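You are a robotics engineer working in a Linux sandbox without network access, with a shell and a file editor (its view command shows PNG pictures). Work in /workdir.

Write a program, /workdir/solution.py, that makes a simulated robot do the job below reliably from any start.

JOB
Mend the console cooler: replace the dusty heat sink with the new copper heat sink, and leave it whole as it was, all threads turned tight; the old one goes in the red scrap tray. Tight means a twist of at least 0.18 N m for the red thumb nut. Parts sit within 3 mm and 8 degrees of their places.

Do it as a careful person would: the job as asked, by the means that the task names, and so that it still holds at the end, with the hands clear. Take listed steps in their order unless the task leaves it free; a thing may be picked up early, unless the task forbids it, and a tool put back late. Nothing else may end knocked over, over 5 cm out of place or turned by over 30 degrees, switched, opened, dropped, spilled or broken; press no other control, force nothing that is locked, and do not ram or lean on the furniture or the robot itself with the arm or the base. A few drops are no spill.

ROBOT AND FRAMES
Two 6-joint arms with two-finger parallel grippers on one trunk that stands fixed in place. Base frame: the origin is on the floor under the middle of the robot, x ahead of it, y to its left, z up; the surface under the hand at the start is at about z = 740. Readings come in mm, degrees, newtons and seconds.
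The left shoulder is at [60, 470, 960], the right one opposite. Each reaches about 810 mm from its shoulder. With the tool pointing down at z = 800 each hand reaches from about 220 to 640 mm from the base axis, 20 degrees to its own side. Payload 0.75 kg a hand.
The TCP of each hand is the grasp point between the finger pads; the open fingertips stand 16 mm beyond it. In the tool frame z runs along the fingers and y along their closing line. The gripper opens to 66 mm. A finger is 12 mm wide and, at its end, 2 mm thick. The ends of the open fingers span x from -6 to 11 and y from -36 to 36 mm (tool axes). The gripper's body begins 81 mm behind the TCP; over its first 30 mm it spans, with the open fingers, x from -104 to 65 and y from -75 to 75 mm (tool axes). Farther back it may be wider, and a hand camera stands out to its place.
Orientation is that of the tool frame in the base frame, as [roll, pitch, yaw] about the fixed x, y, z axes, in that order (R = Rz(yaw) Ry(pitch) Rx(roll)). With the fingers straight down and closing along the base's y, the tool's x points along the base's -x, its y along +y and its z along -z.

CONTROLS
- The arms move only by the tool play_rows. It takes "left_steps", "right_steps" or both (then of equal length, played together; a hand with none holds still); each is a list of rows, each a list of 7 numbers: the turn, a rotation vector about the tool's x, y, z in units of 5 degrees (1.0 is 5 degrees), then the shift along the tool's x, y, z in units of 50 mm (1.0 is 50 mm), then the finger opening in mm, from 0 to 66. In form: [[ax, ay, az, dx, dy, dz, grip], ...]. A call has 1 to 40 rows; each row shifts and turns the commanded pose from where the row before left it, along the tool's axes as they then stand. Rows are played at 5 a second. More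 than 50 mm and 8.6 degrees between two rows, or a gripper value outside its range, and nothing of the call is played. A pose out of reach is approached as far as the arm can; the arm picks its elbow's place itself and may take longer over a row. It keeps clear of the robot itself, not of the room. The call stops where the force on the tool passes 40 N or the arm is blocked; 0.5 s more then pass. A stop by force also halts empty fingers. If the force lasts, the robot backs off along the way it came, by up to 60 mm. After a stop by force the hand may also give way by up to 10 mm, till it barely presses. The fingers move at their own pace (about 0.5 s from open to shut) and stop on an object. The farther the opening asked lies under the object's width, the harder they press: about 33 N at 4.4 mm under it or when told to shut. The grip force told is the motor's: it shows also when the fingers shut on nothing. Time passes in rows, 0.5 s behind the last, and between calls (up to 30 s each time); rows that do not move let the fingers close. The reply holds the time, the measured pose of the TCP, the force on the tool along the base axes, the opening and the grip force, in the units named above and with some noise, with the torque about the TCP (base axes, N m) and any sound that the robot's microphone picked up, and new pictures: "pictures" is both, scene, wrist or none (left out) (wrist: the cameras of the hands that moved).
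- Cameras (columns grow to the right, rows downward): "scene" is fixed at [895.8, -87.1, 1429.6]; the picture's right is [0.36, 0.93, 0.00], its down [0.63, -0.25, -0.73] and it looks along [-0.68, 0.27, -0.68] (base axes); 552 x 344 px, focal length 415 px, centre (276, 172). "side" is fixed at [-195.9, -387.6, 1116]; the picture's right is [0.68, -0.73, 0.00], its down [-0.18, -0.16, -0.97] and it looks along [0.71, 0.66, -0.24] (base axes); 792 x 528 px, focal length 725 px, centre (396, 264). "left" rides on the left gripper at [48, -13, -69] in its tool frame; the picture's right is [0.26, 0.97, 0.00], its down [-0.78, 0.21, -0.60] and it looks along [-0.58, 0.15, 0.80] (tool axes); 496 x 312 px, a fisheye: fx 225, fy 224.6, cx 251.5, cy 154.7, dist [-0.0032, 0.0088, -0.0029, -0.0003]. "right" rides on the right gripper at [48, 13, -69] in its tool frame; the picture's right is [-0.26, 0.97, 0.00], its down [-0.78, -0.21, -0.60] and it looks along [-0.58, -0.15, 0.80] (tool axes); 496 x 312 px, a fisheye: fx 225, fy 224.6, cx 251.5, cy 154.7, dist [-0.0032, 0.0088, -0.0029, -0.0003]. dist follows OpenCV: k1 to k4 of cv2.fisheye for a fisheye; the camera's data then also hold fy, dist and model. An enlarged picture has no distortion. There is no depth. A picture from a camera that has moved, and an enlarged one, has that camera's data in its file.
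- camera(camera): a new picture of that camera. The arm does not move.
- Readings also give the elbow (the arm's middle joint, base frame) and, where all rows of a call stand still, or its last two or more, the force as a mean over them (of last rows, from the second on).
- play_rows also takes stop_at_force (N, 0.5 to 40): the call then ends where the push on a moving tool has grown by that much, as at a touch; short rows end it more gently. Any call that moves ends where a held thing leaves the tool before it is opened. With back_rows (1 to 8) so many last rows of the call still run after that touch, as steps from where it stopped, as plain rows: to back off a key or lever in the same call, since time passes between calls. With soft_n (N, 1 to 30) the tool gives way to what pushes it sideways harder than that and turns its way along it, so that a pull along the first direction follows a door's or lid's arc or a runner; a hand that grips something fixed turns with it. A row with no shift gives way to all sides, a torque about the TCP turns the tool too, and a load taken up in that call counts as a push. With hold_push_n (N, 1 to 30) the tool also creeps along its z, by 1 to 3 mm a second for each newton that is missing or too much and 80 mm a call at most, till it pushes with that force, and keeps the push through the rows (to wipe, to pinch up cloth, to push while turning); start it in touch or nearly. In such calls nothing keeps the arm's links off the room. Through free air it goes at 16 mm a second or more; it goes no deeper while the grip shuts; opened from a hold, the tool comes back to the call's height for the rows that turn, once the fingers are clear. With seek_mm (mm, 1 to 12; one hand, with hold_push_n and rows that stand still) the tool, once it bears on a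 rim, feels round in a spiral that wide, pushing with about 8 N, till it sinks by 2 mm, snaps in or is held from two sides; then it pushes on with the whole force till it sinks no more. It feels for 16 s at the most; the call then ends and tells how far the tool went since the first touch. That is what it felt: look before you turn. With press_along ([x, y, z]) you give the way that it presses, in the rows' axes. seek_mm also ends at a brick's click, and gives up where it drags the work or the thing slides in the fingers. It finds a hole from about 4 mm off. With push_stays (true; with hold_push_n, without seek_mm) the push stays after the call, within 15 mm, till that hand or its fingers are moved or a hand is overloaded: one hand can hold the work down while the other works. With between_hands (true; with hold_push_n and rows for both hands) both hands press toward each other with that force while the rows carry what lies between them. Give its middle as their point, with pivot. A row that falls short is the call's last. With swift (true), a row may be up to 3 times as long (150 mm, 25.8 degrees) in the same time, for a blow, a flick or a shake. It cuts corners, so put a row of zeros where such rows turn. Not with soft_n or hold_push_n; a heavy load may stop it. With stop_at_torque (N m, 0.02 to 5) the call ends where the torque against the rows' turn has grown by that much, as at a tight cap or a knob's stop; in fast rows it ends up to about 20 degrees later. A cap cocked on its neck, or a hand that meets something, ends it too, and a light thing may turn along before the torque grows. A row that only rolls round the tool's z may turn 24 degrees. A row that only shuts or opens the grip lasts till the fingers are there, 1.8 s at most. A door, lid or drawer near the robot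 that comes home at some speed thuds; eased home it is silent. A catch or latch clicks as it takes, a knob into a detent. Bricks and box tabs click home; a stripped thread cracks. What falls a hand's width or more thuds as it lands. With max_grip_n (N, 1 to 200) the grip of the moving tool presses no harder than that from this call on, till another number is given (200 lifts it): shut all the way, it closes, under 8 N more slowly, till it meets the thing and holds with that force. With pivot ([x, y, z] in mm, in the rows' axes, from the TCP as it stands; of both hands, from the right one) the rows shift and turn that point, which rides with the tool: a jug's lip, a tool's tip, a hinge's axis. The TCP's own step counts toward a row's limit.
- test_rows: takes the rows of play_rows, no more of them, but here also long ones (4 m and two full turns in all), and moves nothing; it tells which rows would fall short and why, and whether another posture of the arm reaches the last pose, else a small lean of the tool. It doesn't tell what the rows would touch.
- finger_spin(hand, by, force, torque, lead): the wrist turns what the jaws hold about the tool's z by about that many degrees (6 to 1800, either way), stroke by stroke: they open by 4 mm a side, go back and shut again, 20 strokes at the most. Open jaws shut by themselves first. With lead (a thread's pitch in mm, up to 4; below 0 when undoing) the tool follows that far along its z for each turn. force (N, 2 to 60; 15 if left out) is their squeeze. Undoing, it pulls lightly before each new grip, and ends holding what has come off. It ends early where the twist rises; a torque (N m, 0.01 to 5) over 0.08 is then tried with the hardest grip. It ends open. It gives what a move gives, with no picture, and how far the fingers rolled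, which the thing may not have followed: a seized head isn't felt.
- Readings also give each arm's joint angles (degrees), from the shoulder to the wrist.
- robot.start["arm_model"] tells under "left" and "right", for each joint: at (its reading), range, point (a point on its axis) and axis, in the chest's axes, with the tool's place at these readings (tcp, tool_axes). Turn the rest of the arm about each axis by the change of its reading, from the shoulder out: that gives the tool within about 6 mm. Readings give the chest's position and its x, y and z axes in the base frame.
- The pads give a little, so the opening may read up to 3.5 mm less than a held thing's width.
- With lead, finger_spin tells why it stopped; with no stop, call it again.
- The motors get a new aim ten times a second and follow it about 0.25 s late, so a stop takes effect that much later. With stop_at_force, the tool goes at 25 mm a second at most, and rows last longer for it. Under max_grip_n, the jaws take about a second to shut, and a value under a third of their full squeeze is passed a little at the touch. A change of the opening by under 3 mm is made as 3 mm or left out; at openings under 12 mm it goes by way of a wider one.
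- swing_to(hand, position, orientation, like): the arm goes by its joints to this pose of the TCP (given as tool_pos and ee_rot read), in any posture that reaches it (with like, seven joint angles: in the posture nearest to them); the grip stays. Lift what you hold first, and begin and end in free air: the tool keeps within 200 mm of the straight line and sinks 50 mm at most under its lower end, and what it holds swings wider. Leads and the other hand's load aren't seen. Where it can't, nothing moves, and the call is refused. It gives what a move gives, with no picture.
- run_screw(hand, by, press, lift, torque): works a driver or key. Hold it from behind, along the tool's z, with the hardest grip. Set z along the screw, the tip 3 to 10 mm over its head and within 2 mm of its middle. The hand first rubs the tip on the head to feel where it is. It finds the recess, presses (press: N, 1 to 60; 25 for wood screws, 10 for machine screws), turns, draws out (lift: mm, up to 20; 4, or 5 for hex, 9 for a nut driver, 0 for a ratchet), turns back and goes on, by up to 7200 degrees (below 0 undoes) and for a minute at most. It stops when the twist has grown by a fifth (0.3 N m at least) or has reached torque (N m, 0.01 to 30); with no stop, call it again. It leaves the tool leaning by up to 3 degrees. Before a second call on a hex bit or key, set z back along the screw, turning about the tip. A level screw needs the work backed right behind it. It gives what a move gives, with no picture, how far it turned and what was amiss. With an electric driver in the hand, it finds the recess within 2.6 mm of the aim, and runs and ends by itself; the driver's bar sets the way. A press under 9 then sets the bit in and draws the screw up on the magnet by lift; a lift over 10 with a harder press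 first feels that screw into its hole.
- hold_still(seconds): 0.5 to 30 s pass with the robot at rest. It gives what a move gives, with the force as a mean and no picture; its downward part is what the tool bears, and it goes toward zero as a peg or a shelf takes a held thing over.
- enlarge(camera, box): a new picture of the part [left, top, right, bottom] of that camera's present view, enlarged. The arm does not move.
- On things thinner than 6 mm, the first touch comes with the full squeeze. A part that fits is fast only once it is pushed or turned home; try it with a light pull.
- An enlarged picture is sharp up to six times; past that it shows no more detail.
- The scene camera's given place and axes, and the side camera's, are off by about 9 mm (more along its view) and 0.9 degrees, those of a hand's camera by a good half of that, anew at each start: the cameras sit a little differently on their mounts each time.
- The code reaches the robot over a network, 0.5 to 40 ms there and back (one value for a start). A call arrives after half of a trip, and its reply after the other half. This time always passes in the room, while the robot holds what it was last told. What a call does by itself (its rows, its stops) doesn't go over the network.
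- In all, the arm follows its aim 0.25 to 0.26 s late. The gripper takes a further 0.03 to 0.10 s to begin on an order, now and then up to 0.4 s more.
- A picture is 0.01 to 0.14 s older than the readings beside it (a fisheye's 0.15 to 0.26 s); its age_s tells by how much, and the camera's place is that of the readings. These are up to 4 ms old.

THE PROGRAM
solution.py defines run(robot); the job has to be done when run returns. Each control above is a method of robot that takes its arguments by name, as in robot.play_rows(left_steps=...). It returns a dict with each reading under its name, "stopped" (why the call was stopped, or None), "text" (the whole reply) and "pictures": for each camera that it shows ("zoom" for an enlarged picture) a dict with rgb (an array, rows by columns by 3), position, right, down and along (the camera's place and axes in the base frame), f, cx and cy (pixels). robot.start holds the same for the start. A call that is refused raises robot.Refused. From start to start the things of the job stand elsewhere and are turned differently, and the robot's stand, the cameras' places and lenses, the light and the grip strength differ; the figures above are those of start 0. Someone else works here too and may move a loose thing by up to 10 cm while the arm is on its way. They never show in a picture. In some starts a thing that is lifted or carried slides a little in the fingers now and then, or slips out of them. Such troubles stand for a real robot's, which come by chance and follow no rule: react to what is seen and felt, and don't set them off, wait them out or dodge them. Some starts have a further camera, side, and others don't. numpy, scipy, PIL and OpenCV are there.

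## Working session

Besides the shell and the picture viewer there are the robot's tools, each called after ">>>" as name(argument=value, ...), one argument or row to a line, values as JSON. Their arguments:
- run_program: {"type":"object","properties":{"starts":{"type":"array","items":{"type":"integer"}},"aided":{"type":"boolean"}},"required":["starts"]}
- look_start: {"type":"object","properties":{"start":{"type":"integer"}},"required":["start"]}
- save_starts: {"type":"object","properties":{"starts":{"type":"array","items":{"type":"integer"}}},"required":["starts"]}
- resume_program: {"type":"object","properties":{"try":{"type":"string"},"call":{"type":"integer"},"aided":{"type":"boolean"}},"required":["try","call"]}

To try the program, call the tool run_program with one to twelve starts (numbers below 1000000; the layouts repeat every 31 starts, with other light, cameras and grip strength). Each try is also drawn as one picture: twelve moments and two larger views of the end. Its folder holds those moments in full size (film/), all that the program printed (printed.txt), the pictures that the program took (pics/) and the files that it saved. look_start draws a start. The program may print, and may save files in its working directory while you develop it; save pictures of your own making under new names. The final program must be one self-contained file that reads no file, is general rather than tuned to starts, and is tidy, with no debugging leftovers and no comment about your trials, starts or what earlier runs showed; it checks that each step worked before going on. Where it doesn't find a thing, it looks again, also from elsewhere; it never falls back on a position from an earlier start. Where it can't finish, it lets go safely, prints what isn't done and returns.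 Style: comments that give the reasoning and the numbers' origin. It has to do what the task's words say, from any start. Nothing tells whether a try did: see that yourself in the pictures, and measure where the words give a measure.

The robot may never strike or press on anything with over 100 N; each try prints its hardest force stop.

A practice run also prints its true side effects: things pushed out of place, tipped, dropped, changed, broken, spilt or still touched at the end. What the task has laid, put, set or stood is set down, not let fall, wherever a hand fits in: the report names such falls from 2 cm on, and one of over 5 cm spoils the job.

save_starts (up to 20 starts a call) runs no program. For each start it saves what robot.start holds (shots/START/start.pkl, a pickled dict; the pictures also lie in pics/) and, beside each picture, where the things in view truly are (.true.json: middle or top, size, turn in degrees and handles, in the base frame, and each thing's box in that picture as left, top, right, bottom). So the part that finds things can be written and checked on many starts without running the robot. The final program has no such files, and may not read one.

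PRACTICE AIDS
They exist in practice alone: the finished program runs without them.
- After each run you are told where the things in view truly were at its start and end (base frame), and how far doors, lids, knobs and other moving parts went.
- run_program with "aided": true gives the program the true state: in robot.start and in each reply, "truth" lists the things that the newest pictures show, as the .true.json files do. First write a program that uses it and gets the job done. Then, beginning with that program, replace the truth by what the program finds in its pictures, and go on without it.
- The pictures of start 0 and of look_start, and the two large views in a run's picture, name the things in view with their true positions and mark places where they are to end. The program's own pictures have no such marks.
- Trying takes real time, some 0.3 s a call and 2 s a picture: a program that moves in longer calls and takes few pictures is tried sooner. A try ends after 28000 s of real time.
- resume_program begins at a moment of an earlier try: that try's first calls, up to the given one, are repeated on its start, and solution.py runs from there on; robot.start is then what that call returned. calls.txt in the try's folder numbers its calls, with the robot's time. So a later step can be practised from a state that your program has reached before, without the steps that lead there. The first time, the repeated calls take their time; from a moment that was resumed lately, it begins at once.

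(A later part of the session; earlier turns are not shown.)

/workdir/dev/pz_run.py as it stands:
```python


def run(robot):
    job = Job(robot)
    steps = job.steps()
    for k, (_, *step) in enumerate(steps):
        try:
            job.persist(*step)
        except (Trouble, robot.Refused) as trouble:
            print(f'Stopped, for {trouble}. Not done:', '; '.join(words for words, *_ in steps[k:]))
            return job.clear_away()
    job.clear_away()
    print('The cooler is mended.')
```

View /tmp/m.png

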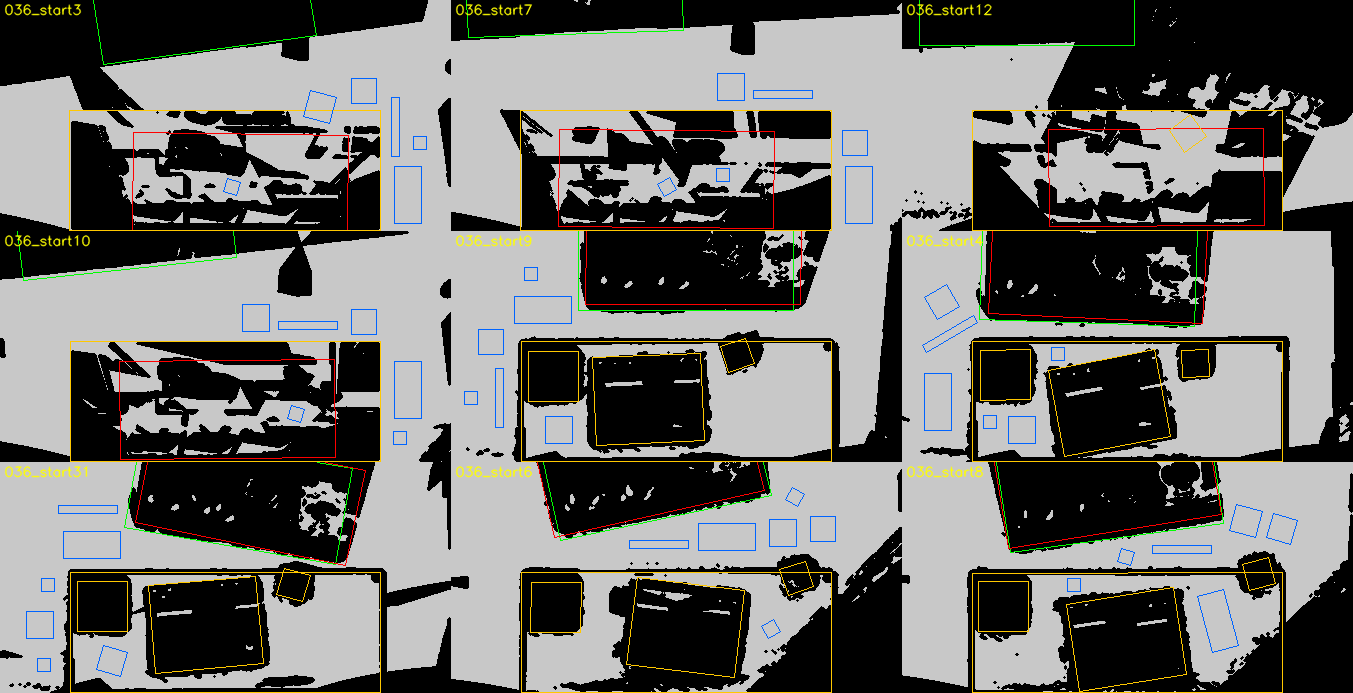

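```bash
cd /workdir/dev; wc -l p*.py x_dbg.py e9.py; cat mk.sh; ls ../runs | tail -20
```

```text
   10 p0_head.py
   57 p1_pose.py
  106 p2_shape.py
  210 p3_models.py
  172 p4_fit.py
   65 p4b_find.py
   52 p5_kin.py
  170 p6_arm.py
  383 p7_eyes.py
  133 p8_plan.py
  437 p9_job.py
   17 plot.py
   13 pz_run.py
  108 x_dbg.py
   25 e9.py
 1958 total
#!/bin/bash
# mk.sh files... : concatenates the solution's pieces and the extra files
cd /workdir/dev; cat $(LC_ALL=C ls p[0-9]*_*.py) pz_run.py "$@" > ../solution.py; python3 -m py_compile ../solution.py && wc -l ../solution.py
035_start1
035_start11
035_start18
035_start19
035_start2
035_start25
035_start30
035_start5
036_start10
036_start12
036_start25
036_start3
036_start30
036_start31
036_start32
036_start4
036_start6
036_start7
036_start8
036_start9
```

```bash
cd /workdir/dev; cat p0_head.py p1_pose.py p2_shape.py p3_models.py
```

```text
import itertools

import numpy as np
import cv2
from numpy.linalg import inv
from scipy import ndimage
from scipy.optimize import least_squares
from scipy.spatial import ConvexHull
from scipy.spatial.transform import Rotation


# ---------------------------------------------------------------------------
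# Poses: 4 x 4 matrices, millimetres and degrees
# ---------------------------------------------------------------------------

def pose(xyz=(0, 0, 0), turn=(0, 0, 0)):
    """Pose from a position and a rotation vector."""
    T = np.eye(4)
    T[:3, :3] = Rotation.from_rotvec(np.array(turn, float), degrees=True).as_matrix()
    T[:3, 3] = xyz
    return T


def shift(x=0.0, y=0.0, z=0.0):
    return pose((x, y, z))


def rot_x(angle):
    return pose(turn=(angle, 0, 0))


def rot_y(angle):
    return pose(turn=(0, angle, 0))


def rot_z(angle):
    return pose(turn=(0, 0, angle))


def apply(T, points):
    return np.asarray(points, float) @ T[:3, :3].T + T[:3, 3]


def turn_of(T):
    return Rotation.from_matrix(T[:3, :3]).as_rotvec(degrees=True)


def six(T):
    """Position and rotation vector in one row; pose(*np.split(row, 2)) undoes it."""
    return np.concatenate([T[:3, 3], turn_of(T)])


def yaw_of(T):
    return np.degrees(np.arctan2(T[1, 0] - T[0, 1], T[0, 0] + T[1, 1]))


def tilt_of(T):
    return np.degrees(np.arccos(np.clip(T[2, 2], -1, 1)))


def wrap(angle, period=360.0):
    return (angle + period / 2) % period - period / 2


def norm(v):
    return float(np.linalg.norm(v))


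# ---------------------------------------------------------------------------
# Shapes: the edges that a camera can see, and the solids that hide them
# ---------------------------------------------------------------------------

class Shape:
    """A rigid thing: sample points on its edges, and its convex solids."""

    def __init__(self, spacing):
        self.spacing = spacing
        self.points = np.zeros((0, 3))
        self.tangents = np.zeros((0, 3))
        self.solids = []        # (outward normals, offsets) of convex bodies
        self.corners = np.zeros((0, 3))
        self.posts = []         # upright cylinders: their outline depends on the view

    def _add(self, points, tangents):
        self.points = np.vstack([self.points, points])
        self.tangents = np.vstack([self.tangents, tangents])

    def line(self, a, b):
        a, b = np.array(a, float), np.array(b, float)
        count = max(1, round(norm(b - a) / self.spacing))
        along = (np.arange(count)[:, None] + 0.5) / count
        self._add(a + along * (b - a), np.tile((b - a) / norm(b - a), (count, 1)))

    def outline(self, corners, z):
        for a, b in zip(corners, np.roll(corners, -1, axis=0)):
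            self.line((*a, z), (*b, z))

    def circle(self, x, y, z, radius):
        count = max(10, round(2 * np.pi * radius / self.spacing))
        a = (np.arange(count) + 0.5) * 2 * np.pi / count
        self._add(np.c_[x + radius * np.cos(a), y + radius * np.sin(a), np.full(count, z)],
                  np.c_[-np.sin(a), np.cos(a), np.zeros(count)])

    def prism(self, corners, low, high):
        """All edges of an upright prism."""
        self.outline(corners, low)
        self.outline(corners, high)
        for corner in corners:
            self.line((*corner, low), (*corner, high))

    def solid(self, corners):
        planes = np.unique(np.round(ConvexHull(corners).equations, 5), axis=0)
        self.solids.append((planes[:, :3], planes[:, 3]))
        self.corners = np.vstack([self.corners, corners])

    def block(self, corners, low, high):
        self.solid([(*c, z) for c in corners for z in (low, high)])

    def box(self, corners, low, high):
        self.prism(corners, low, high)
        self.block(corners, low, high)

    def walls(self, outer, inner, high):
        for k in range(len(outer)):
            self.block([outer[k - 1], outer[k], inner[k], inner[k - 1]], 0, high)

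    def post(self, x, y, radius, low, high):
        self.block(ngon(x, y, radius), low, high)
        self.posts.append((x, y, radius, low, high))

    def edges_from(self, eye):
        """Edge points and tangents, with the posts' outlines as seen from eye."""
        sides = Shape(self.spacing)
        for x, y, radius, low, high in self.posts:
            dx, dy = eye[0] - x, eye[1] - y
            if np.hypot(dx, dy) > 2 * radius:
                for sign in (1, -1):
                    a = np.arctan2(dy, dx) + sign * np.arccos(radius / np.hypot(dx, dy))
                    foot = (x + radius * np.cos(a), y + radius * np.sin(a))
                    sides.line((*foot, low), (*foot, high))
        return np.vstack([self.points, sides.points]), np.vstack([self.tangents, sides.tangents])

    def hides(self, eye, points, grow):
        """Which of the points (own frame) lie behind the solids, these grown by grow."""
        hidden = np.zeros(len(points), bool)
        for normals, offsets in self.solids:
            at_point = points @ normals.T + offsets - grow
            at_eye = normals @ eye + offsets - grow
            with np.errstate(divide='ignore', invalid='ignore'):
                crossing = at_point / (at_point - at_eye)
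            enter = np.where(at_point > 0, np.where(at_eye < 0, crossing, 2), 0).max(1)
            leave = np.where((at_point <= 0) & (at_eye > 0), crossing, 1).min(1)
            hidden |= enter < leave
        return hidden

    def distance(self, points):
        """About how far the nearest of the points (own frame) lies outside the solids."""
        return min((points @ normals.T + offsets).max(1).min() for normals, offsets in self.solids)


def rect(x, y, size_x, size_y):
    return np.array([(x + i * size_x / 2, y + j * size_y / 2)
                     for i, j in ((-1, -1), (1, -1), (1, 1), (-1, 1))])


def square(size):
    return rect(0, 0, size, size)


def ngon(x, y, radius, count=12):
    a = np.arange(count) * 2 * np.pi / count
    return np.c_[x + radius * np.cos(a), y + radius * np.sin(a)]


# ---------------------------------------------------------------------------
# The things of the job
#
# Sizes were measured in the hand cameras' pictures. Each thing's origin lies under its
# middle, at the level of its foot. The console's lies under the cooler, with x along the
# line of the two studs and y towards the four ports.
# ---------------------------------------------------------------------------

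TABLE = 740.0               # height of the table's top; the job board lies on it
BOARD = TABLE + 12.0
STUD_X, STUD_TOP = 48.0, 98.0
THREAD = 5.9                # how far a nut rises till it is free; it then rests on the stud's tip
FIN_PITCH = 4.79


def console_shape():
    s = Shape(3.0)
    s.outline(rect(0, -5, 200, 150), 15)            # circuit board
    s.block(rect(0, -5, 216, 166), 0, 14.8)
    s.outline(rect(0, -5, 216, 166.2), 21.4)        # the shell's rim
    s.outline(rect(0, -5, 207.6, 157.8), 21.4)
    s.walls(rect(0, -5, 216, 166), rect(0, -5, 208, 158), 21.2)
    for x in (-30, -10, 10, 30):                    # memory chips
        s.outline(rect(x, -57, 14.3, 10.3), 15.8)
    for x in (-74.85, -47.9, 47.9, 74.85):          # ports
        s.outline(rect(x, 61, 17.6, 16.2), 24.5)
        s.block(rect(x, 61, 17.6, 16.2), 15, 24.5)
    for x, ys in ((-85.9, (25, -30, -45)), (85.9, (30, 15, -45))):      # capacitors
        for y in ys:
            s.circle(x, y, 24.5, 3.65)
            s.block(ngon(x, y, 3.65), 15, 24.5)
    s.outline(square(61.1), 24.1)                   # the socket's frame and the processor in it
    s.walls(square(61.1), square(56), 24)
    s.outline(square(39.4), 16.7)
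    s.outline(square(29.6), 18.1)
    for x in (-STUD_X, STUD_X):
        s.post(x, 0, 2.95, 20, STUD_TOP - 1.5)
        s.circle(x, 0, STUD_TOP, 2.0)
    return s


def sink_shape():
    s = Shape(1.5)
    s.block(square(54), 0, 32)
    s.outline(square(54), 0)
    for corner in square(54):
        s.line((*corner, 0), (*corner, 32))
    for k in range(12):
        s.outline(rect((k - 5.5) * FIN_PITCH, 0, 1.36, 54), 32)
    return s


def collar_shape():
    s = Shape(1.5)
    s.box(square(54), 0, 12)
    s.circle(0, 0, 12, 22.2)
    for side in (1, -1):
        s.box(rect(side * 42.25, 0, 30.5, 19.7), 2.1, 12)
        s.circle(side * STUD_X, 0, 12, 3.7)
        s.post(side * 20.1, side * 20.1, 1.95, 12, 17.5)        # pins that hold the fan
    return s


def fan_shape():
    s = Shape(1.5)
    s.prism(square(50), 0, 15)
    s.block(square(50), 0, 14.2)
    for x, y in square(40.2):
        s.circle(x, y, 15, 2.5)
    s.circle(0, 0, 15, 23.8)
    s.circle(0, 0, 14.5, 8.55)                      # the sticker on the hub
    return s


def bar_shape():
    """Its rounded long edges show 15.5 or 16 mm apart, as the light falls. So the ends and the
    holes get more points: they, not the width, are to tell the distance."""
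    s = Shape(4.0)
    s.box(rect(0, 0, 117, 15.7), 0, 9)
    s.spacing = 0.5
    for side in (1, -1):
        s.line((side * 58.5, -7, 9), (side * 58.5, 7, 9))
        s.circle(side * STUD_X, 0, 9, 3.8)
    return s


def nut_shape():
    """Its ridges stand only 0.3 mm off the mean circle, so it is taken as round."""
    s = Shape(0.7)
    for z, radius in ((15, 12.8), (4.5, 13.6), (15, 3.55)):
        s.circle(0, 0, z, radius)
    s.block(ngon(0, 0, 12.7, 24), 5, 15)
    return s


def tray_shape():
    s = Shape(3.0)
    for k in range(4):                              # the corners are round, so they are left out
        for half, z in ((49.7, 26.5), (49.0, 0)):
            s.line(*apply(rot_z(90 * k), [(half, -40, z), (half, 40, z)]))
    s.block(square(97), 0, 4)
    s.walls(square(97), square(94), 26.3)
    return s


def board_shape():
    s = Shape(8.0)
    s.outline(rect(0, 0, 620, 240), 12)
    s.block(rect(0, 0, 620, 240), 0, 11.8)
    return s


def fingers_shape(opening):
    """The two fingers in the tool's frame, with the outline that the hand's camera sees."""
    s = Shape(1.0)
    for side in (1, -1):
        def at(x, outward, z):
            return x, side * (opening / 2 + outward), z

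        s.line(at(-2.1, 0, 16), at(-19.8, 4.9, -34))
        s.line(at(-2.1, 0, 16), at(7.8, 0, 16))
        s.line(at(7.8, 2.0, 16), at(13.8, 15.0, -14))
        s.solid([at(-2.1, 0, 16), at(7.8, 0, 16), at(7.8, 2.0, 16), at(-2.1, 2.0, 16),
                 at(-19.8, 4.9, -34), at(17.8, 4.9, -34), at(17.8, 23.7, -34), at(-10, 23.7, -34)])
    return s


def hand_shape(opening, lens):
    """All of the hand that could touch something: fingers, body (as given) and camera."""
    s = fingers_shape(opening)
    s.block(rect(-19.5, 0, 169, 150), -200, -81)
    s.block(rect(lens[0], lens[1], 44, 44), -81, lens[2] + 6)
    return s


def stand_shape():
    """The robot's own stand: a slab that may overhang the table, and the arms' feet on it."""
    s = Shape(10.0)
    s.box(rect(0, 0, 384, 1200), 770, 833)
    for y in (-470, 470):
        s.box(ngon(60, y, 80), 833, 905)
    return s


def leaflet_shape():
    """The leaflet on its prop, leaning back from the middle of its foot."""
    s = Shape(10.0)
    s.solid([(x, y, z) for x in (-215, 215) for y, z in ((0, 0), (195, 0), (175, 265))])
    for x in (-215, 215):
        s.line((x, 0, 0), (x, 175, 265))
    return s


class Thing:
    """Something on the table, and what is known of its place.

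    size:   of its bounding box; the fingers close along its y.
    colour: of its top, as log(red / green), log(blue / green) and log(brightness).
    period: the turn about z after which it looks the same.
    tips:   the fingertips' height over its foot. They stay clear of the part beneath, though the
            hand be 3 mm low; on a heat sink the camera then clears the studs.
    seat:   its place in the console.
    marks:  the points of it that have to meet their mates: holes, or corners.
    entry:  how far over the seat these first meet.
    alike:  moves after which most of its edges still match, so that a fit may lock on there.
    """

    def __init__(self, name, shape, size, colour, period, tips=0.0, seat=None, marks=(), entry=0.0,
                 alike=()):
        self.name, self.shape, self.size, self.colour = name, shape, np.array(size, float), colour
        self.period, self.tips, self.seat, self.entry, self.alike = period, tips, seat, entry, alike
        self.least = 0.43 if period == 1 else 0.5   # share of its edges that a fit has to find
        self.marks = np.array([(*mark, 0.0) for mark in marks])
        self.T = None           # its pose, once it is found
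        self.seated = False     # it sits in the console and moves with it
        self.spot = None        # the place kept free to lay it down
        self.askew = False      # it may lie at any height, and not flat

    def sigma(self, spread, height, tilt):
        """The uncertainty of its pose, for a fit. A narrow side hardly shows its tilt, and would
        take any that suits the shading; so it is allowed less of it."""
        tilts = tilt * np.minimum(self.size[1::-1] / 54, 1) ** 2
        return spread, spread, height, *tilts, np.degrees(2 * spread / norm(self.size[:2]))

    def corners(self):
        return np.array([(*c, z) for c in rect(0, 0, *self.size[:2]) for z in (0, self.size[2])])


def make_things():
    red, holes = (1.1, -0.15, 3.9), [(-STUD_X, 0), (STUD_X, 0)]
    fins = [shift(k * FIN_PITCH) for k in (-1, 1)] + [shift(0, y) for y in (-14, -7, 7, 14)]
    sinks = [Thing(name, sink_shape(), (54, 54, 32), colour, 180, 22, shift(z=19), square(54), 5, fins)
             for name, colour in (('dusty heat sink', (0.2, -0.18, 3.7)),
                                  ('copper heat sink', (0.48, -0.33, 4.2)))]
    nuts = [Thing(name, nut_shape(), (27, 27, 15), red, 1, 3, shift(x, 0, 87), [(0, 0)], 11)
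            for name, x in (('first thumb nut', -STUD_X), ('second thumb nut', STUD_X))]
    return [
        Thing('job board', board_shape(), (620, 240, 12), (0.09, -0.03, 4.9), 180),
        Thing('console', console_shape(), (216, 176, 18.2), (-0.45, 0.28, 4.2), 360,
              alike=[shift(0, -10) @ rot_z(180)]),
        Thing('scrap tray', tray_shape(), (100, 100, 26.5), red, 90),
        *sinks,
        Thing('air collar', collar_shape(), (115, 54, 12), (-0.38, 0.42, 4.4), 180,
              5, shift(z=51), holes, 45),
        Thing('fan', fan_shape(), (50, 50, 15), (0.04, -0.07, 3.2), 90,
              6, shift(z=63), [(20, 20), (-20, -20)], 8),
        Thing('clamp bar', bar_shape(), (117, 16, 9), (0.04, -0.04, 4.8), 180,
              3.5, shift(z=78), holes, 20, [shift(-7), shift(7)]),
        *nuts]
```

```bash
cd /workdir/dev; cat p4_fit.py p4b_find.py p5_kin.py
```

```text
# ---------------------------------------------------------------------------
# Pictures, and fitting a shape's edges to them
# ---------------------------------------------------------------------------

class View:
    """One picture with its lens. Camera axes: x right, y down, z along the view."""

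    def __init__(self, picture):
        self.rgb = np.asarray(picture['rgb'])[..., :3]
        self.f, self.centre = picture['f'], np.array([picture['cx'], picture['cy']]) - 0.5
        self.dist = picture.get('dist')
        self.told = np.eye(4)
        self.told[:3, :3] = Rotation.from_matrix(
            np.c_[picture['right'], picture['down'], picture['along']]).as_matrix()
        self.told[:3, 3] = picture['position']
        self.smooth = cv2.GaussianBlur(self.rgb.astype(np.float32), (0, 0), 0.6)

    def project(self, points):
        if self.dist is None:
            return self.centre + self.f * points[..., :2] / np.maximum(points[..., 2:], 1e-3)
        side = np.maximum(np.hypot(points[..., 0], points[..., 1]), 1e-9)
        angle = np.arctan2(side, points[..., 2])
        radius = angle * (1 + sum(k * angle ** (2 * i + 2) for i, k in enumerate(self.dist)))
        return self.centre + self.f * points[..., :2] * (radius / side)[..., None]

    def rays(self, pixels):
        flat = (np.asarray(pixels, float) - self.centre) / self.f
        if self.dist is None:
            return np.concatenate([flat, np.ones_like(flat[..., :1])], -1)
        radius = np.maximum(np.linalg.norm(flat, axis=-1, keepdims=True), 1e-9)
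        angle = radius / (1 + sum(k * radius ** (2 * i + 2) for i, k in enumerate(self.dist)))
        return np.concatenate([flat / radius * np.sin(angle), np.cos(angle)], -1)

    def shows(self, points, margin=4):
        pixels = self.project(points)
        size = np.array(self.rgb.shape[1::-1])
        return (points[..., 2] > 5) & ((pixels > margin) & (pixels < size - 1 - margin)).all(-1)


def sample(image, pixels):
    pixels = pixels.astype(np.float32)
    return cv2.remap(image, pixels[..., 0], pixels[..., 1], cv2.INTER_LINEAR,
                     borderMode=cv2.BORDER_REPLICATE)


def seen_edges(view, shape, T, others):
    """The shape's edge points and tangents that the view shows, in camera axes."""
    eye = inv(T)[:3, 3]
    points, tangents = shape.edges_from(eye)
    keep = view.shows(apply(T, points)) & ~shape.hides(eye, points, -0.15)
    points = apply(T, points)
    for other, place, grow in others:
        back = inv(place)
        keep &= ~other.hides(back[:3, 3], apply(back, points), grow)
    return points[keep], tangents[keep] @ T[:3, :3].T, keep


class Crossings:
    """The picture's edges along the normals of a shape's projected edge points."""

    STEP = 0.5      # pixels between samples of a normal

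    def __init__(self, view, points, tangents, frame, reach):
        pixels = view.project(points)
        along = view.project(points + 0.05 * tangents) - pixels
        along /= np.maximum(np.linalg.norm(along, axis=1, keepdims=True), 1e-9)
        normal = along[:, ::-1] * (1, -1)
        # Pixels that each point moves along its normal per mm or degree of the frame.
        moves = [np.tile(axis, (len(points), 1)) for axis in frame[:3, :3].T]
        moves += [np.cross(np.radians(axis), points - frame[:3, 3]) for axis in frame[:3, :3].T]
        self.slope = np.stack([((view.project(points + 0.02 * m) - pixels) * normal).sum(1) / 0.02
                               for m in moves], 1)
        self.offsets = np.arange(-reach, reach + 0.1, self.STEP)
        lines = pixels[:, None] + self.offsets[None, :, None] * normal[:, None]
        profile = sum(sample(view.smooth, lines + t * along[:, None]) for t in range(-2, 3)) / 5
        change = np.linalg.norm(ndimage.gaussian_filter1d(profile, 1.3, axis=1, order=1), axis=2)
        change /= self.STEP
        left, mid, right = change[:, :-2], change[:, 1:-1], change[:, 2:]
        peak = (mid > left) & (mid >= right)
        fine = 0.5 * (left - right) / np.minimum(left - 2 * mid + right, -1e-9)
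        self.where = self.offsets[1:-1] + self.STEP * np.clip(fine, -0.5, 0.5)
        # Contrast is taken relative to the brightness, so that dark parts count as well. Grain
        # gives about 0.01 a pixel, a clear edge 0.1 and more.
        contrast = mid / (profile[:, 1:-1].mean(2) + 40)
        self.strength = np.where(peak, contrast ** 2 / (contrast ** 2 + 0.04 ** 2), 0)

    def scores(self, steps, width):
        """How well the edges agree after each of the steps, blurred by width pixels."""
        table = self.strength.copy()
        for k in range(1, int(2.5 * width / self.STEP) + 1):
            faded = self.strength * np.exp(-0.5 * (k * self.STEP / width) ** 2)
            table[:, k:] = np.maximum(table[:, k:], faded[:, :-k])
            table[:, :-k] = np.maximum(table[:, :-k], faded[:, k:])
        table[:, 0] = table[:, -1] = 0
        column = np.rint((steps @ self.slope.T - self.offsets[1]) / self.STEP).astype(int)
        return table[np.arange(len(table)), np.clip(column, 0, table.shape[1] - 1)].sum(1)

    def nearest(self, step, width):
        """For each point its best edge near where the step takes it, and that edge's weight."""
        miss = self.where - (self.slope @ step)[:, None]
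        weight = self.strength * np.exp(-0.5 * (miss / width) ** 2)
        rows, best = np.arange(len(miss)), weight.argmax(1)
        return self.where[rows, best], weight[rows, best]


class Fit:
    """A fitted pose, and the share of its seen edge points that were found."""

    def __init__(self, T, share=0.0, count=0):
        self.T, self.share, self.count = T, share, count


def fit_shape(view, shape, guess, frame, sigma, others=()):
    """Pose of the shape in camera axes.

    The guess is taken to be off by sigma: three shifts along, and three turns about, the
    axes of frame. Others lists (shape, pose, grow) of what may stand in front. A random
    search on ever sharper edges finds the right neighbourhood, weighted least squares
    does the rest.
    """
    sigma = np.asarray(sigma, float)
    random = np.random.default_rng(0)
    total = np.zeros(6)

    def placed(step):
        return frame @ pose(step[:3], step[3:]) @ inv(frame) @ guess

    def look(reach):
        points, tangents, _ = seen_edges(view, shape, placed(total), others)
        if len(points) < 12:
            return None
        return Crossings(view, points, tangents, frame @ shift(*total[:3]), reach)

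    def settle(edges, step, widths):
        for width in widths:
            where, weight = edges.nearest(step, width)
            # Neighbouring points err together, so each counts as if off by 1.5 pixels.
            weighted = edges.slope.T * weight / 1.5 ** 2
            hessian = weighted @ edges.slope + np.diag(sigma ** -2)
            step = np.linalg.solve(hessian, weighted @ where - total / sigma ** 2)
        return step, weight

    edges = look(2)
    if edges is None:
        return Fit(guess)
    blur = float(np.median(np.linalg.norm(edges.slope * sigma, axis=1)))
    for share in (1.0, 0.4):
        edges = look(np.clip(3.5 * blur * share, 6, 70))
        if edges is None:
            return Fit(guess)
        scatter, steps = sigma * share, np.zeros((1, 6))
        width = max(0.35 * blur * share, 1.0)
        while True:
            steps = np.vstack([steps, steps[random.integers(len(steps), size=1500)]
                               + scatter * random.normal(size=(1500, 6))])
            score = edges.scores(steps, width) - (((total + steps) / sigma) ** 2).sum(1)
            steps = steps[np.argsort(-score)[:40]]
            if width <= 1.0:
                break
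            width, scatter = max(0.65 * width, 1.0), 0.55 * scatter
        steps = np.array([settle(edges, s, (2.5, 1.8, 1.3, 1.0))[0] for s in steps[::4]])
        total = total + steps[np.argmax(
            edges.scores(steps, 0.9) - (((total + steps) / sigma) ** 2).sum(1))]
    for _ in range(2):
        edges = look(5)
        if edges is None:
            return Fit(guess)
        step, weight = settle(edges, np.zeros(6), (1.2, 1.0, 0.9, 0.9))
        total = total + step
    return Fit(placed(total), float(weight.mean()), len(weight))


# ---------------------------------------------------------------------------
# Looking for a thing anywhere: the picture is laid flat and matched with the thing's top
# ---------------------------------------------------------------------------

class TopView:
    """A picture laid out on the plane z = 0 of a frame: rows along y, columns along x."""

    def __init__(self, view, frame, xs, ys, others=()):
        self.frame, self.xs, self.ys, self.mm = frame, xs, ys, xs[1] - xs[0]
        x, y = np.meshgrid(xs, ys)
        points = apply(inv(view.pose) @ frame, np.stack([x, y, 0 * x], -1))
        pixels = view.project(points)
        # The picture is smoothed to the grid's fineness, so that fine patterns don't alias.
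        fine = view.f * self.mm / max(abs((inv(frame) @ view.pose)[2, 3]), 50)
        self.rgb = sample(cv2.GaussianBlur(view.smooth, (0, 0), max(0.3 * fine, 0.3)), pixels)
        self.seen = view.shows(points)
        for shape, place, grow in others:
            self.seen[self.seen] = ~shape.hides(inv(place)[:3, 3],
                                                apply(inv(place), points[self.seen]), grow)
        dy, dx = [ndimage.gaussian_filter(self.rgb, (1, 1, 0), order=order) /
                  (self.rgb.mean(2, keepdims=True) + 40) for order in ((1, 0, 0), (0, 1, 0))]
        # An edge's direction is kept as a doubled angle, since its sense does not matter.
        field = ((dx + 1j * dy) ** 2).sum(2)
        self.edges = field / (np.abs(field) + 0.04 ** 2) * self.seen
        logs = np.log(cv2.GaussianBlur(self.rgb, (0, 0), 1.5) + 10)
        self.colour = np.stack([logs[..., 0] - logs[..., 1], logs[..., 2] - logs[..., 1],
                                logs.mean(2)], -1)

    def likeness(self, colour, spread=(0.17, 0.17, 0.8)):
        """From 0 to 1. Light and colour cast move a colour by about the spread."""
        return np.exp(-0.5 * (((self.colour - colour) / spread) ** 2).sum(2)) * self.seen

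    def matches(self, thing, count=3):
        """The likeliest poses of the thing, if its top lies in this plane, best first."""
        top = np.abs(thing.shape.points[:, 2] - thing.size[2]) < 3.5
        points, tangents = thing.shape.points[top], thing.shape.tangents[top]
        inside = np.mgrid[-0.45:0.45:12j, -0.45:0.45:12j, 1:1:1j].reshape(3, -1).T * thing.size
        half = int(norm(thing.size[:2]) / 2 / self.mm) + 3
        edges = ndimage.gaussian_filter(self.edges, 0.8).astype(np.complex64)
        maps = (edges.real.copy(), edges.imag.copy(), self.likeness(thing.colour).astype(np.float32))

        def gathered(image, where, weights):
            kernel = np.zeros((2 * half + 1,) * 2, np.float32)
            cells = np.rint(where[:, :2] / self.mm).astype(int) + half
            np.add.at(kernel, (cells[:, 1], cells[:, 0]), weights / len(where))
            return cv2.filter2D(image, -1, kernel, borderType=cv2.BORDER_CONSTANT)

        # Each step turns the thing's far end by about two cells.
        yaws = np.arange(0, min(thing.period, 180), min(np.degrees(2.0 / half), 6))
        best, best_yaw = np.zeros(self.seen.shape), np.zeros(self.seen.shape)
        for yaw in yaws:
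            turned, along = apply(rot_z(yaw), points), apply(rot_z(yaw), tangents)
            across = -(along[:, 0] + 1j * along[:, 1]) ** 2
            agree = gathered(maps[0], turned, across.real) + gathered(maps[1], turned, across.imag)
            score = (agree + 0.2) * (gathered(maps[2], apply(rot_z(yaw), inside), 1.0) + 0.03)
            best_yaw[score > best] = yaw
            best = np.maximum(best, score)
        poses = []
        for _ in range(count):
            row, column = np.unravel_index(best.argmax(), best.shape)
            poses.append((best[row, column], self.frame @ pose(
                (self.xs[column], self.ys[row], -thing.size[2]), (0, 0, best_yaw[row, column]))))
            cv2.circle(best, (int(column), int(row)), int(0.7 * min(thing.size[:2]) / self.mm) + 3, 0, -1)
        return poses


# ---------------------------------------------------------------------------
# The arms' geometry (lengths and ranges as robot.start["arm_model"] gives them)
# ---------------------------------------------------------------------------

SHOULDER = {'left': np.array([60.0, 470.0, 960.0]), 'right': np.array([60.0, -470.0, 960.0])}
UPPER_ARM, ELBOW_OFFSET, FOREARM, HAND = 300.0, 59.55, 300.0, 199.7


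def forward(side, q):
    """Tool pose for azimuth, shoulder, elbow, forearm roll, wrist pitch and tool roll."""
    T = shift(*SHOULDER[side]) @ rot_z(q[0]) @ rot_y(q[1]) @ shift(ELBOW_OFFSET, 0, UPPER_ARM)
    T = T @ rot_y(q[2] - 90) @ shift(FOREARM) @ rot_x(q[3]) @ rot_y(q[4]) @ rot_x(q[5])
    return T @ shift(HAND) @ rot_y(90)


def wrist_of(side, T):
    return T[..., :3, 3] - HAND * T[..., :3, 2] - SHOULDER[side]


def joints(side, T):
    """The joint angles, elbow up, that give the tool pose T."""
    wrist = wrist_of(side, T)
    upper, span = np.hypot(ELBOW_OFFSET, UPPER_ARM), norm(wrist)

    def angle(a, b, opposite):
        return np.degrees(np.arccos(np.clip((a * a + b * b - opposite ** 2) / (2 * a * b), -1, 1)))

    crank = np.degrees(np.arctan2(ELBOW_OFFSET, UPPER_ARM))
    azimuth = np.degrees(np.arctan2(wrist[1], wrist[0]))
    shoulder = np.degrees(np.arccos(wrist[2] / span)) - angle(span, upper, FOREARM) - crank
    elbow = 180 - angle(upper, FOREARM, span) + crank
    rest = inv(rot_z(azimuth) @ rot_y(shoulder + elbow - 90)) @ T @ rot_y(-90)
    return np.array([azimuth, shoulder, elbow,
                     *Rotation.from_matrix(rest[:3, :3]).as_euler('XYX', degrees=True)])


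def jacobian(side, q):
    """Shift (mm) and turn (degrees) of the TCP, in base axes, per degree of each joint."""
    here, columns = forward(side, q), []
    for step in 0.01 * np.eye(6):
        there = forward(side, q + step)
        columns.append(np.r_[there[:3, 3] - here[:3, 3], turn_of(there @ inv(here))] / 0.01)
    return np.array(columns).T


def between(A, B, share):
    """The pose that share of the way from A to B."""
    T = A @ pose(turn=share * turn_of(inv(A) @ B))
    T[:3, 3] = A[:3, 3] + share * (B[:3, 3] - A[:3, 3])
    return T
```

```bash
cd /workdir/dev; cat p6_arm.py p8_plan.py
```

```text
# ---------------------------------------------------------------------------
# One arm: moving it exactly in spite of friction and of wrong joint zeros
# ---------------------------------------------------------------------------

# Friction lets each joint trail its aim. Reading minus aim, in degrees, while the joint turns
# up (first row) and down (second row), as measured; each arm refines its own copy as it goes.
LAG = np.array([[-0.1, -0.25, -0.5, 0.0, -0.2, -0.1],
                [0.2, 1.25, 0.2, 0.3, 0.3, 0.3]])
OPEN = 66.0
# The joints' ranges. Wrist pitch is kept over 12 degrees: near 0 the two rolls line up and race.
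LOWEST = np.array([-170, -100, 5, -150, 12, -169])
HIGHEST = np.array([170, 69.5, 170, 150, 123, 169])
REACH = 595.0               # of the wrist from the shoulder; the robot stops at 597


class Trouble(Exception):
    """A step that did not work."""


class Lost(Trouble):
    """A thing is not where it should be."""

    def __init__(self, thing):
        super().__init__(f'the {thing.name} is not where it was')
        self.thing = thing


class Arm:
    def __init__(self, robot, side):
        self.robot, self.side = robot, side
        self.zeros = np.zeros(6)            # true joint angles minus read ones
        self.lag = LAG.copy()
        self.grip = OPEN
        self.calibrated = False
        self.take(robot.start)
        self.aim = self.read.copy()         # the commanded pose, from which the next row starts
        self.lens = View(robot.start['pictures'][side])
        self.mount = inv(self.read) @ self.lens.told

    def take(self, reply):
        self.reply = reply
        self.read = shift(*reply[self.side + '_tool_pos'])
        self.read[:3, :3] = Rotation.from_euler(
            'xyz', reply[self.side + '_ee_rot'], degrees=True).as_matrix()
        self.read_q = joints(self.side, self.read)
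        self.opening = reply[self.side + '_opening']

    @property
    def tool(self):
        return forward(self.side, self.read_q + self.zeros)

    @property
    def camera(self):
        return self.tool @ self.mount

    @property
    def push(self):
        """The upward force on the tool. Friction alone gives about 3 N while it sinks."""
        return self.reply[self.side + '_force'][2]

    @property
    def twist(self):
        """The torque against a rising roll, friction included.

        The last joint gives way by a degree for 0.14 N m. That and the torque reading are each
        off by about 0.04 N m, so their mean is taken.
        """
        return (0.14 * (joints(self.side, self.aim)[5] - self.read_q[5])
                - self.read[:3, 2] @ self.reply[self.side + '_wrist_torque']) / 2

    def near(self, poses, spare=0.0):
        """A quick test, also of many poses: what fails it is out of reach."""
        return np.linalg.norm(wrist_of(self.side, poses), axis=-1) < REACH + 5 - spare

    def reaches(self, T, spare=0.0):
        """Whether the pose can be taken, with spare mm of reach and degrees of roll left."""
        if not self.near(T):
            return False
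        q = joints(self.side, T) - self.zeros
        return (norm(wrist_of(self.side, forward(self.side, q))) < REACH - spare
                and (q > LOWEST).all() and (q < HIGHEST).all() and abs(q[5]) < HIGHEST[5] - spare)

    def rolled(self, T, roll):
        """The pose turned about its z, so that the last joint reads roll."""
        return T @ rot_z(roll + self.zeros[5] - joints(self.side, T)[5])

    def within_reach(self, T):
        """The pose, drawn level towards the shoulder if it lies too far out."""
        x, y, z = wrist_of(self.side, T)
        excess = max(0.0, 1 - np.sqrt(REACH ** 2 - z * z) / np.hypot(x, y))
        return shift(-excess * x, -excess * y) @ T

    def play(self, aims, **options):
        """Plays rows through the aims: poses, or numbers that set the grip. True if all ran."""
        rows = []
        for aim in aims:
            if np.isscalar(aim):
                self.grip = float(aim)
                rows.append([0.0] * 6 + [self.grip])
                continue
            start, whole = self.aim, six(inv(self.aim) @ aim)
            pure_roll = norm(whole[:5]) < 1e-6
            count = int(max(norm(whole[:3]) / 49, norm(whole[3:]) / (23.9 if pure_roll else 8.5))) + 1
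            for k in range(count):
                stage = between(start, aim, (k + 1) / count)
                step, self.aim = six(inv(self.aim) @ stage), stage
                rows.append([*(step[3:] / 5).tolist(), *(step[:3] / 50).tolist(), self.grip])
        for k in range(0, len(rows), 40):
            self.take(self.robot.play_rows(**{self.side + '_steps': rows[k:k + 40]}, **options))
            if self.reply['stopped']:       # the robot then takes its reading as the aim
                self.aim = self.read.copy()
                return False
        return True

    def move(self, *poses, step=30.0, free=True, **options):
        """Moves the true tool along straight lines through the poses, step mm a row.

        Each joint's aim leads by its lag, so that the tool itself keeps to the line. A move
        through free air tells what the lags are.
        """
        here, q = self.tool, self.read_q
        lag = q - joints(self.side, self.aim)
        aims, run = [], np.zeros(6)
        for T in map(self.within_reach, poses):
            # The tool's roll goes by its joint, which cannot pass its stop.
            q0, q1 = joints(self.side, here), joints(self.side, T)
            count = int(max(norm(T[:3, 3] - here[:3, 3]) / step,
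                            np.abs(q1 - q0).max() / min(7.0, step))) + 1
            for share in np.arange(1, count + 1) / count:
                stage = between(here @ rot_z(-q0[5]), T @ rot_z(-q1[5]), share)
                wanted = joints(self.side, self.within_reach(stage))
                wanted[5] = q0[5] + share * (q1[5] - q0[5])
                change = wanted - self.zeros - q
                q = q + change
                run = np.where(run * change > 0, run + change, change)
                lag = np.where(np.abs(run) < 0.03, lag, np.where(run > 0, *self.lag))
                aims.append(forward(self.side, q - lag))
            here = T
        done = self.play(aims, **options)
        miss = np.where(np.abs(run) < 0.03, 0, self.read_q - q)
        if done and np.abs(miss).max() > 3:     # more than any lag: the robot has cut the aim short
            self.aim = self.read.copy()
            return False
        if done and free:
            self.lag += miss * np.where([run > 0, run < 0], 0.55, 0.25)
            self.lag = np.clip(self.lag, LAG - 1, LAG + 1)
        return done

    def rolls(self, start, end, step=23.8):
        """Aims that turn the last joint alone from one reading to the other."""
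        base = self.aim @ rot_z(-joints(self.side, self.aim)[5])
        return [base @ rot_z(angle)
                for angle in np.linspace(start, end, int(abs(end - start) / step) + 2)[1:]]

    def slack(self):
        """The aim that leaves each joint in the middle of its friction, pressing on nothing."""
        return forward(self.side, self.read_q - self.lag.mean(0))

    def picture(self, box=None):
        """A picture of the hand's camera, enlarged to the box. Its pose is the calibrated one."""
        # A picture is up to 0.26 s older than the readings, so the arm has to be at rest.
        self.take(self.robot.hold_still(seconds=0.5))
        if box is None:
            view = View(self.robot.camera(camera=self.side)['pictures'][self.side])
        else:
            view = View(self.robot.enlarge(camera=self.side, box=list(box))['pictures']['zoom'])
        view.pose = self.camera
        return view


# ---------------------------------------------------------------------------
# Planning: which arm, which grasp, and where a part is laid down
# ---------------------------------------------------------------------------

def grasp_of(thing, turn, lean):
    """The tool's pose in the thing's frame. It leans about the closing line, so the pads lie flat.

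    A nut is held on the tool's axis, so that rolling spins it true; all else in the middle of
    the pads.
    """
    tips = thing.tips + 5 * abs(np.sin(np.radians(lean)))
    return (rot_z(turn) @ shift(z=tips) @ rot_y(180 + lean)
            @ shift(-0.5 if thing.period == 1 else -2.8, 0, -16))


def opening_for(thing):
    return min(thing.size[1] + 14, OPEN)


class Planner(Workplace):
    def clearance(self, arm, T, thing):
        """The room round the open hand at that pose, the thing it is after left aside. The
        fingertips are meant to come near the ground, so that counts only from 2 mm down."""
        hand = hand_shape(opening_for(thing), arm.mount[:3, 3])
        corners = apply(T, hand.corners)

        def gap(shape, place):
            points = np.vstack([shape.edges_from((1000, 0, 0))[0][::2], shape.corners])
            return min(hand.distance(apply(inv(T) @ place, points)),
                       shape.distance(apply(inv(place), corners)))

        ground = min(corners[:, 2].min() - TABLE, gap(self.board.shape, self.board.T))
        return min(ground if ground < 2 else np.inf, *(gap(*fixture) for fixture in self.fixtures),
                   *(gap(other.shape, other.T) for other in self.things[1:] if other is not thing))

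    def can_hold(self, arm, thing, place, grasp, room=2.0, spare=4.0):
        """Whether the arm can hold the thing at that place, and lift it clear of it."""
        T = place @ grasp
        lift = 15 + (thing.entry if self.in_console(place) else 0)
        return (arm.reaches(T, spare) and arm.reaches(raised(T, lift), spare)
                and self.clearance(arm, T, thing) >= room)

    def grasps(self, thing, places, room, most):
        """(arm, grasp) that suit one of the places and lean by most degrees or less: upright ones
        and the working arm first, and among equals the one with the least roll."""
        choices = []
        for arm, lean in itertools.product(self.arms, range(-most, most + 1, 3)):
            cost = abs(lean) + (0 if arm is self.arm else 6 if arm.calibrated else 14)
            for turn in range(0, 360, 30 if thing in self.nuts else 180):
                grasp = grasp_of(thing, turn, lean)
                near = [place for place in places if arm.near(place @ grasp)]
                if near:
                    roll = abs(joints(arm.side, near[0] @ grasp)[5])
                    choices.append((cost + roll / 180, arm, grasp, near))
        for _, arm, grasp, near in sorted(choices, key=lambda choice: choice[0]):
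            if any(self.can_hold(arm, thing, place, grasp, room) for place in near):
                yield arm, grasp

    def seats(self, thing):
        """Its poses in the console. The new sink may go either way round, a nut any way."""
        turns = range(0, 360, 30) if thing in self.nuts else (0, 180) if thing is self.copper else (0,)
        return [self.console.T @ thing.seat @ rot_z(turn) for turn in turns]

    def tray_places(self):
        """Poses on the tray's floor: in the middle, or drawn 14 mm towards a side or corner."""
        return [self.tray.T @ pose((x, y, 4), (0, 0, turn)) for x, y, step in
                [(0, 0, 15)] + [(x, y, 90) for x in (-14, 14) for y in (-14, 14)]
                for turn in range(0, 360, step)]

    def free_spots(self, thing):
        """Poses on bare ground with room for the thing and the fingers, the handiest first."""
        free, to_board = self.bare.astype(np.uint8), inv(self.board.T)
        for other in self.things[1:]:
            for place in (other.T, other.spot):
                if other is not thing and place is not None:
                    size = other.size[:2] + (6, 6 if other in (self.console, self.tray) else 24)
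                    corners = apply(to_board @ place, [(*c, 0) for c in rect(0, 0, *size)])[:, :2]
                    cv2.fillConvexPoly(free, np.int32((corners - (self.xs[0], self.ys[0])) / 2), 0)
        near = (self.console.T if thing.spot is None else thing.spot)[:2, 3]
        spots = []
        for turn in range(0, 180, 15):
            fits = []
            for margin in ((8, 24), (28, 44)):      # just enough, and with room to spare
                cells = apply(rot_z(turn), [(*c, 0) for c in rect(0, 0, *(thing.size[:2] + margin) / 2)])
                kernel = cv2.fillConvexPoly(np.zeros((91, 91), np.uint8), np.int32(cells[:, :2] + 45.5), 1)
                fits.append(cv2.erode(free, kernel, borderType=cv2.BORDER_CONSTANT, borderValue=0))
            for row, column in 4 * np.argwhere(fits[0][::4, ::4]):
                point = apply(self.board.T, (self.xs[column], self.ys[row], 0))
                cost = norm(point[:2] - near) + (0 if fits[1][row, column] else 200)
                spots.append((cost, turn, *point[:2], self.level_at(point)))
        turns = {turn: rot_z(yaw_of(self.board.T) + turn) for turn in range(0, 360, 15)}
        poses = np.zeros((len(spots), 2, 4, 4))
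        for pair, (_, turn, *point) in zip(poses, sorted(spots)):
            pair[:] = turns[turn], turns[turn + 180]
            pair[:, :3, 3] = point
        return poses.reshape(-1, 4, 4)

    def parking(self, arm, thing, grasp, spots, room=2.0, spare=25.0):
        """The spots where the arm can lay the thing down, with enough room and reach to spare
        that it can be taken again though it lies a little off."""
        return (spot for spot in spots[arm.near(spots @ grasp, spare)]
                if self.can_hold(arm, thing, spot, grasp, room + 5, spare))

    def plan(self, thing, goals):
        """(arm, grasp, place, whether that is a goal) for the next move of the thing.

        With no goals, the place is a free spot. If no one grasp suits both where the thing lies
        and a goal, it is a free spot from which another grasp does. Two moves with a hand that
        leans little come before one with a hand that leans much.
        """
        spots = self.free_spots(thing)
        for most, room in ((24, 2.0), (33, 2.0), (42, -2.0)):
            holds = []
            for arm, grasp in ([(self.arm, inv(self.in_hand))] if self.held
                               else self.grasps(thing, [thing.T], room, most)):
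                holds.append((arm, grasp))
                if goals is None:
                    places = self.parking(arm, thing, grasp, spots, room)
                else:
                    places = sorted(goals, key=lambda goal: abs(joints(arm.side, goal @ grasp)[5])
                                    + 5 * norm(goal[:3, 3] - goals[0][:3, 3]))
                for place in places:
                    if self.can_hold(arm, thing, place, grasp, room):
                        return arm, grasp, place, True
            onward = list(itertools.islice(self.grasps(thing, goals or [], room + 2, most), 4))
            for (arm, grasp), (other, regrasp) in itertools.product(holds, onward):
                relays = spots[other.near(spots @ regrasp, 12)]
                for spot in self.parking(arm, thing, grasp, relays, room, 8):
                    if self.can_hold(other, thing, spot, regrasp, room + 5, 12):
                        return arm, grasp, spot, False
        raise Trouble(f'there is no place for the {thing.name}') if self.held else Lost(thing)
```

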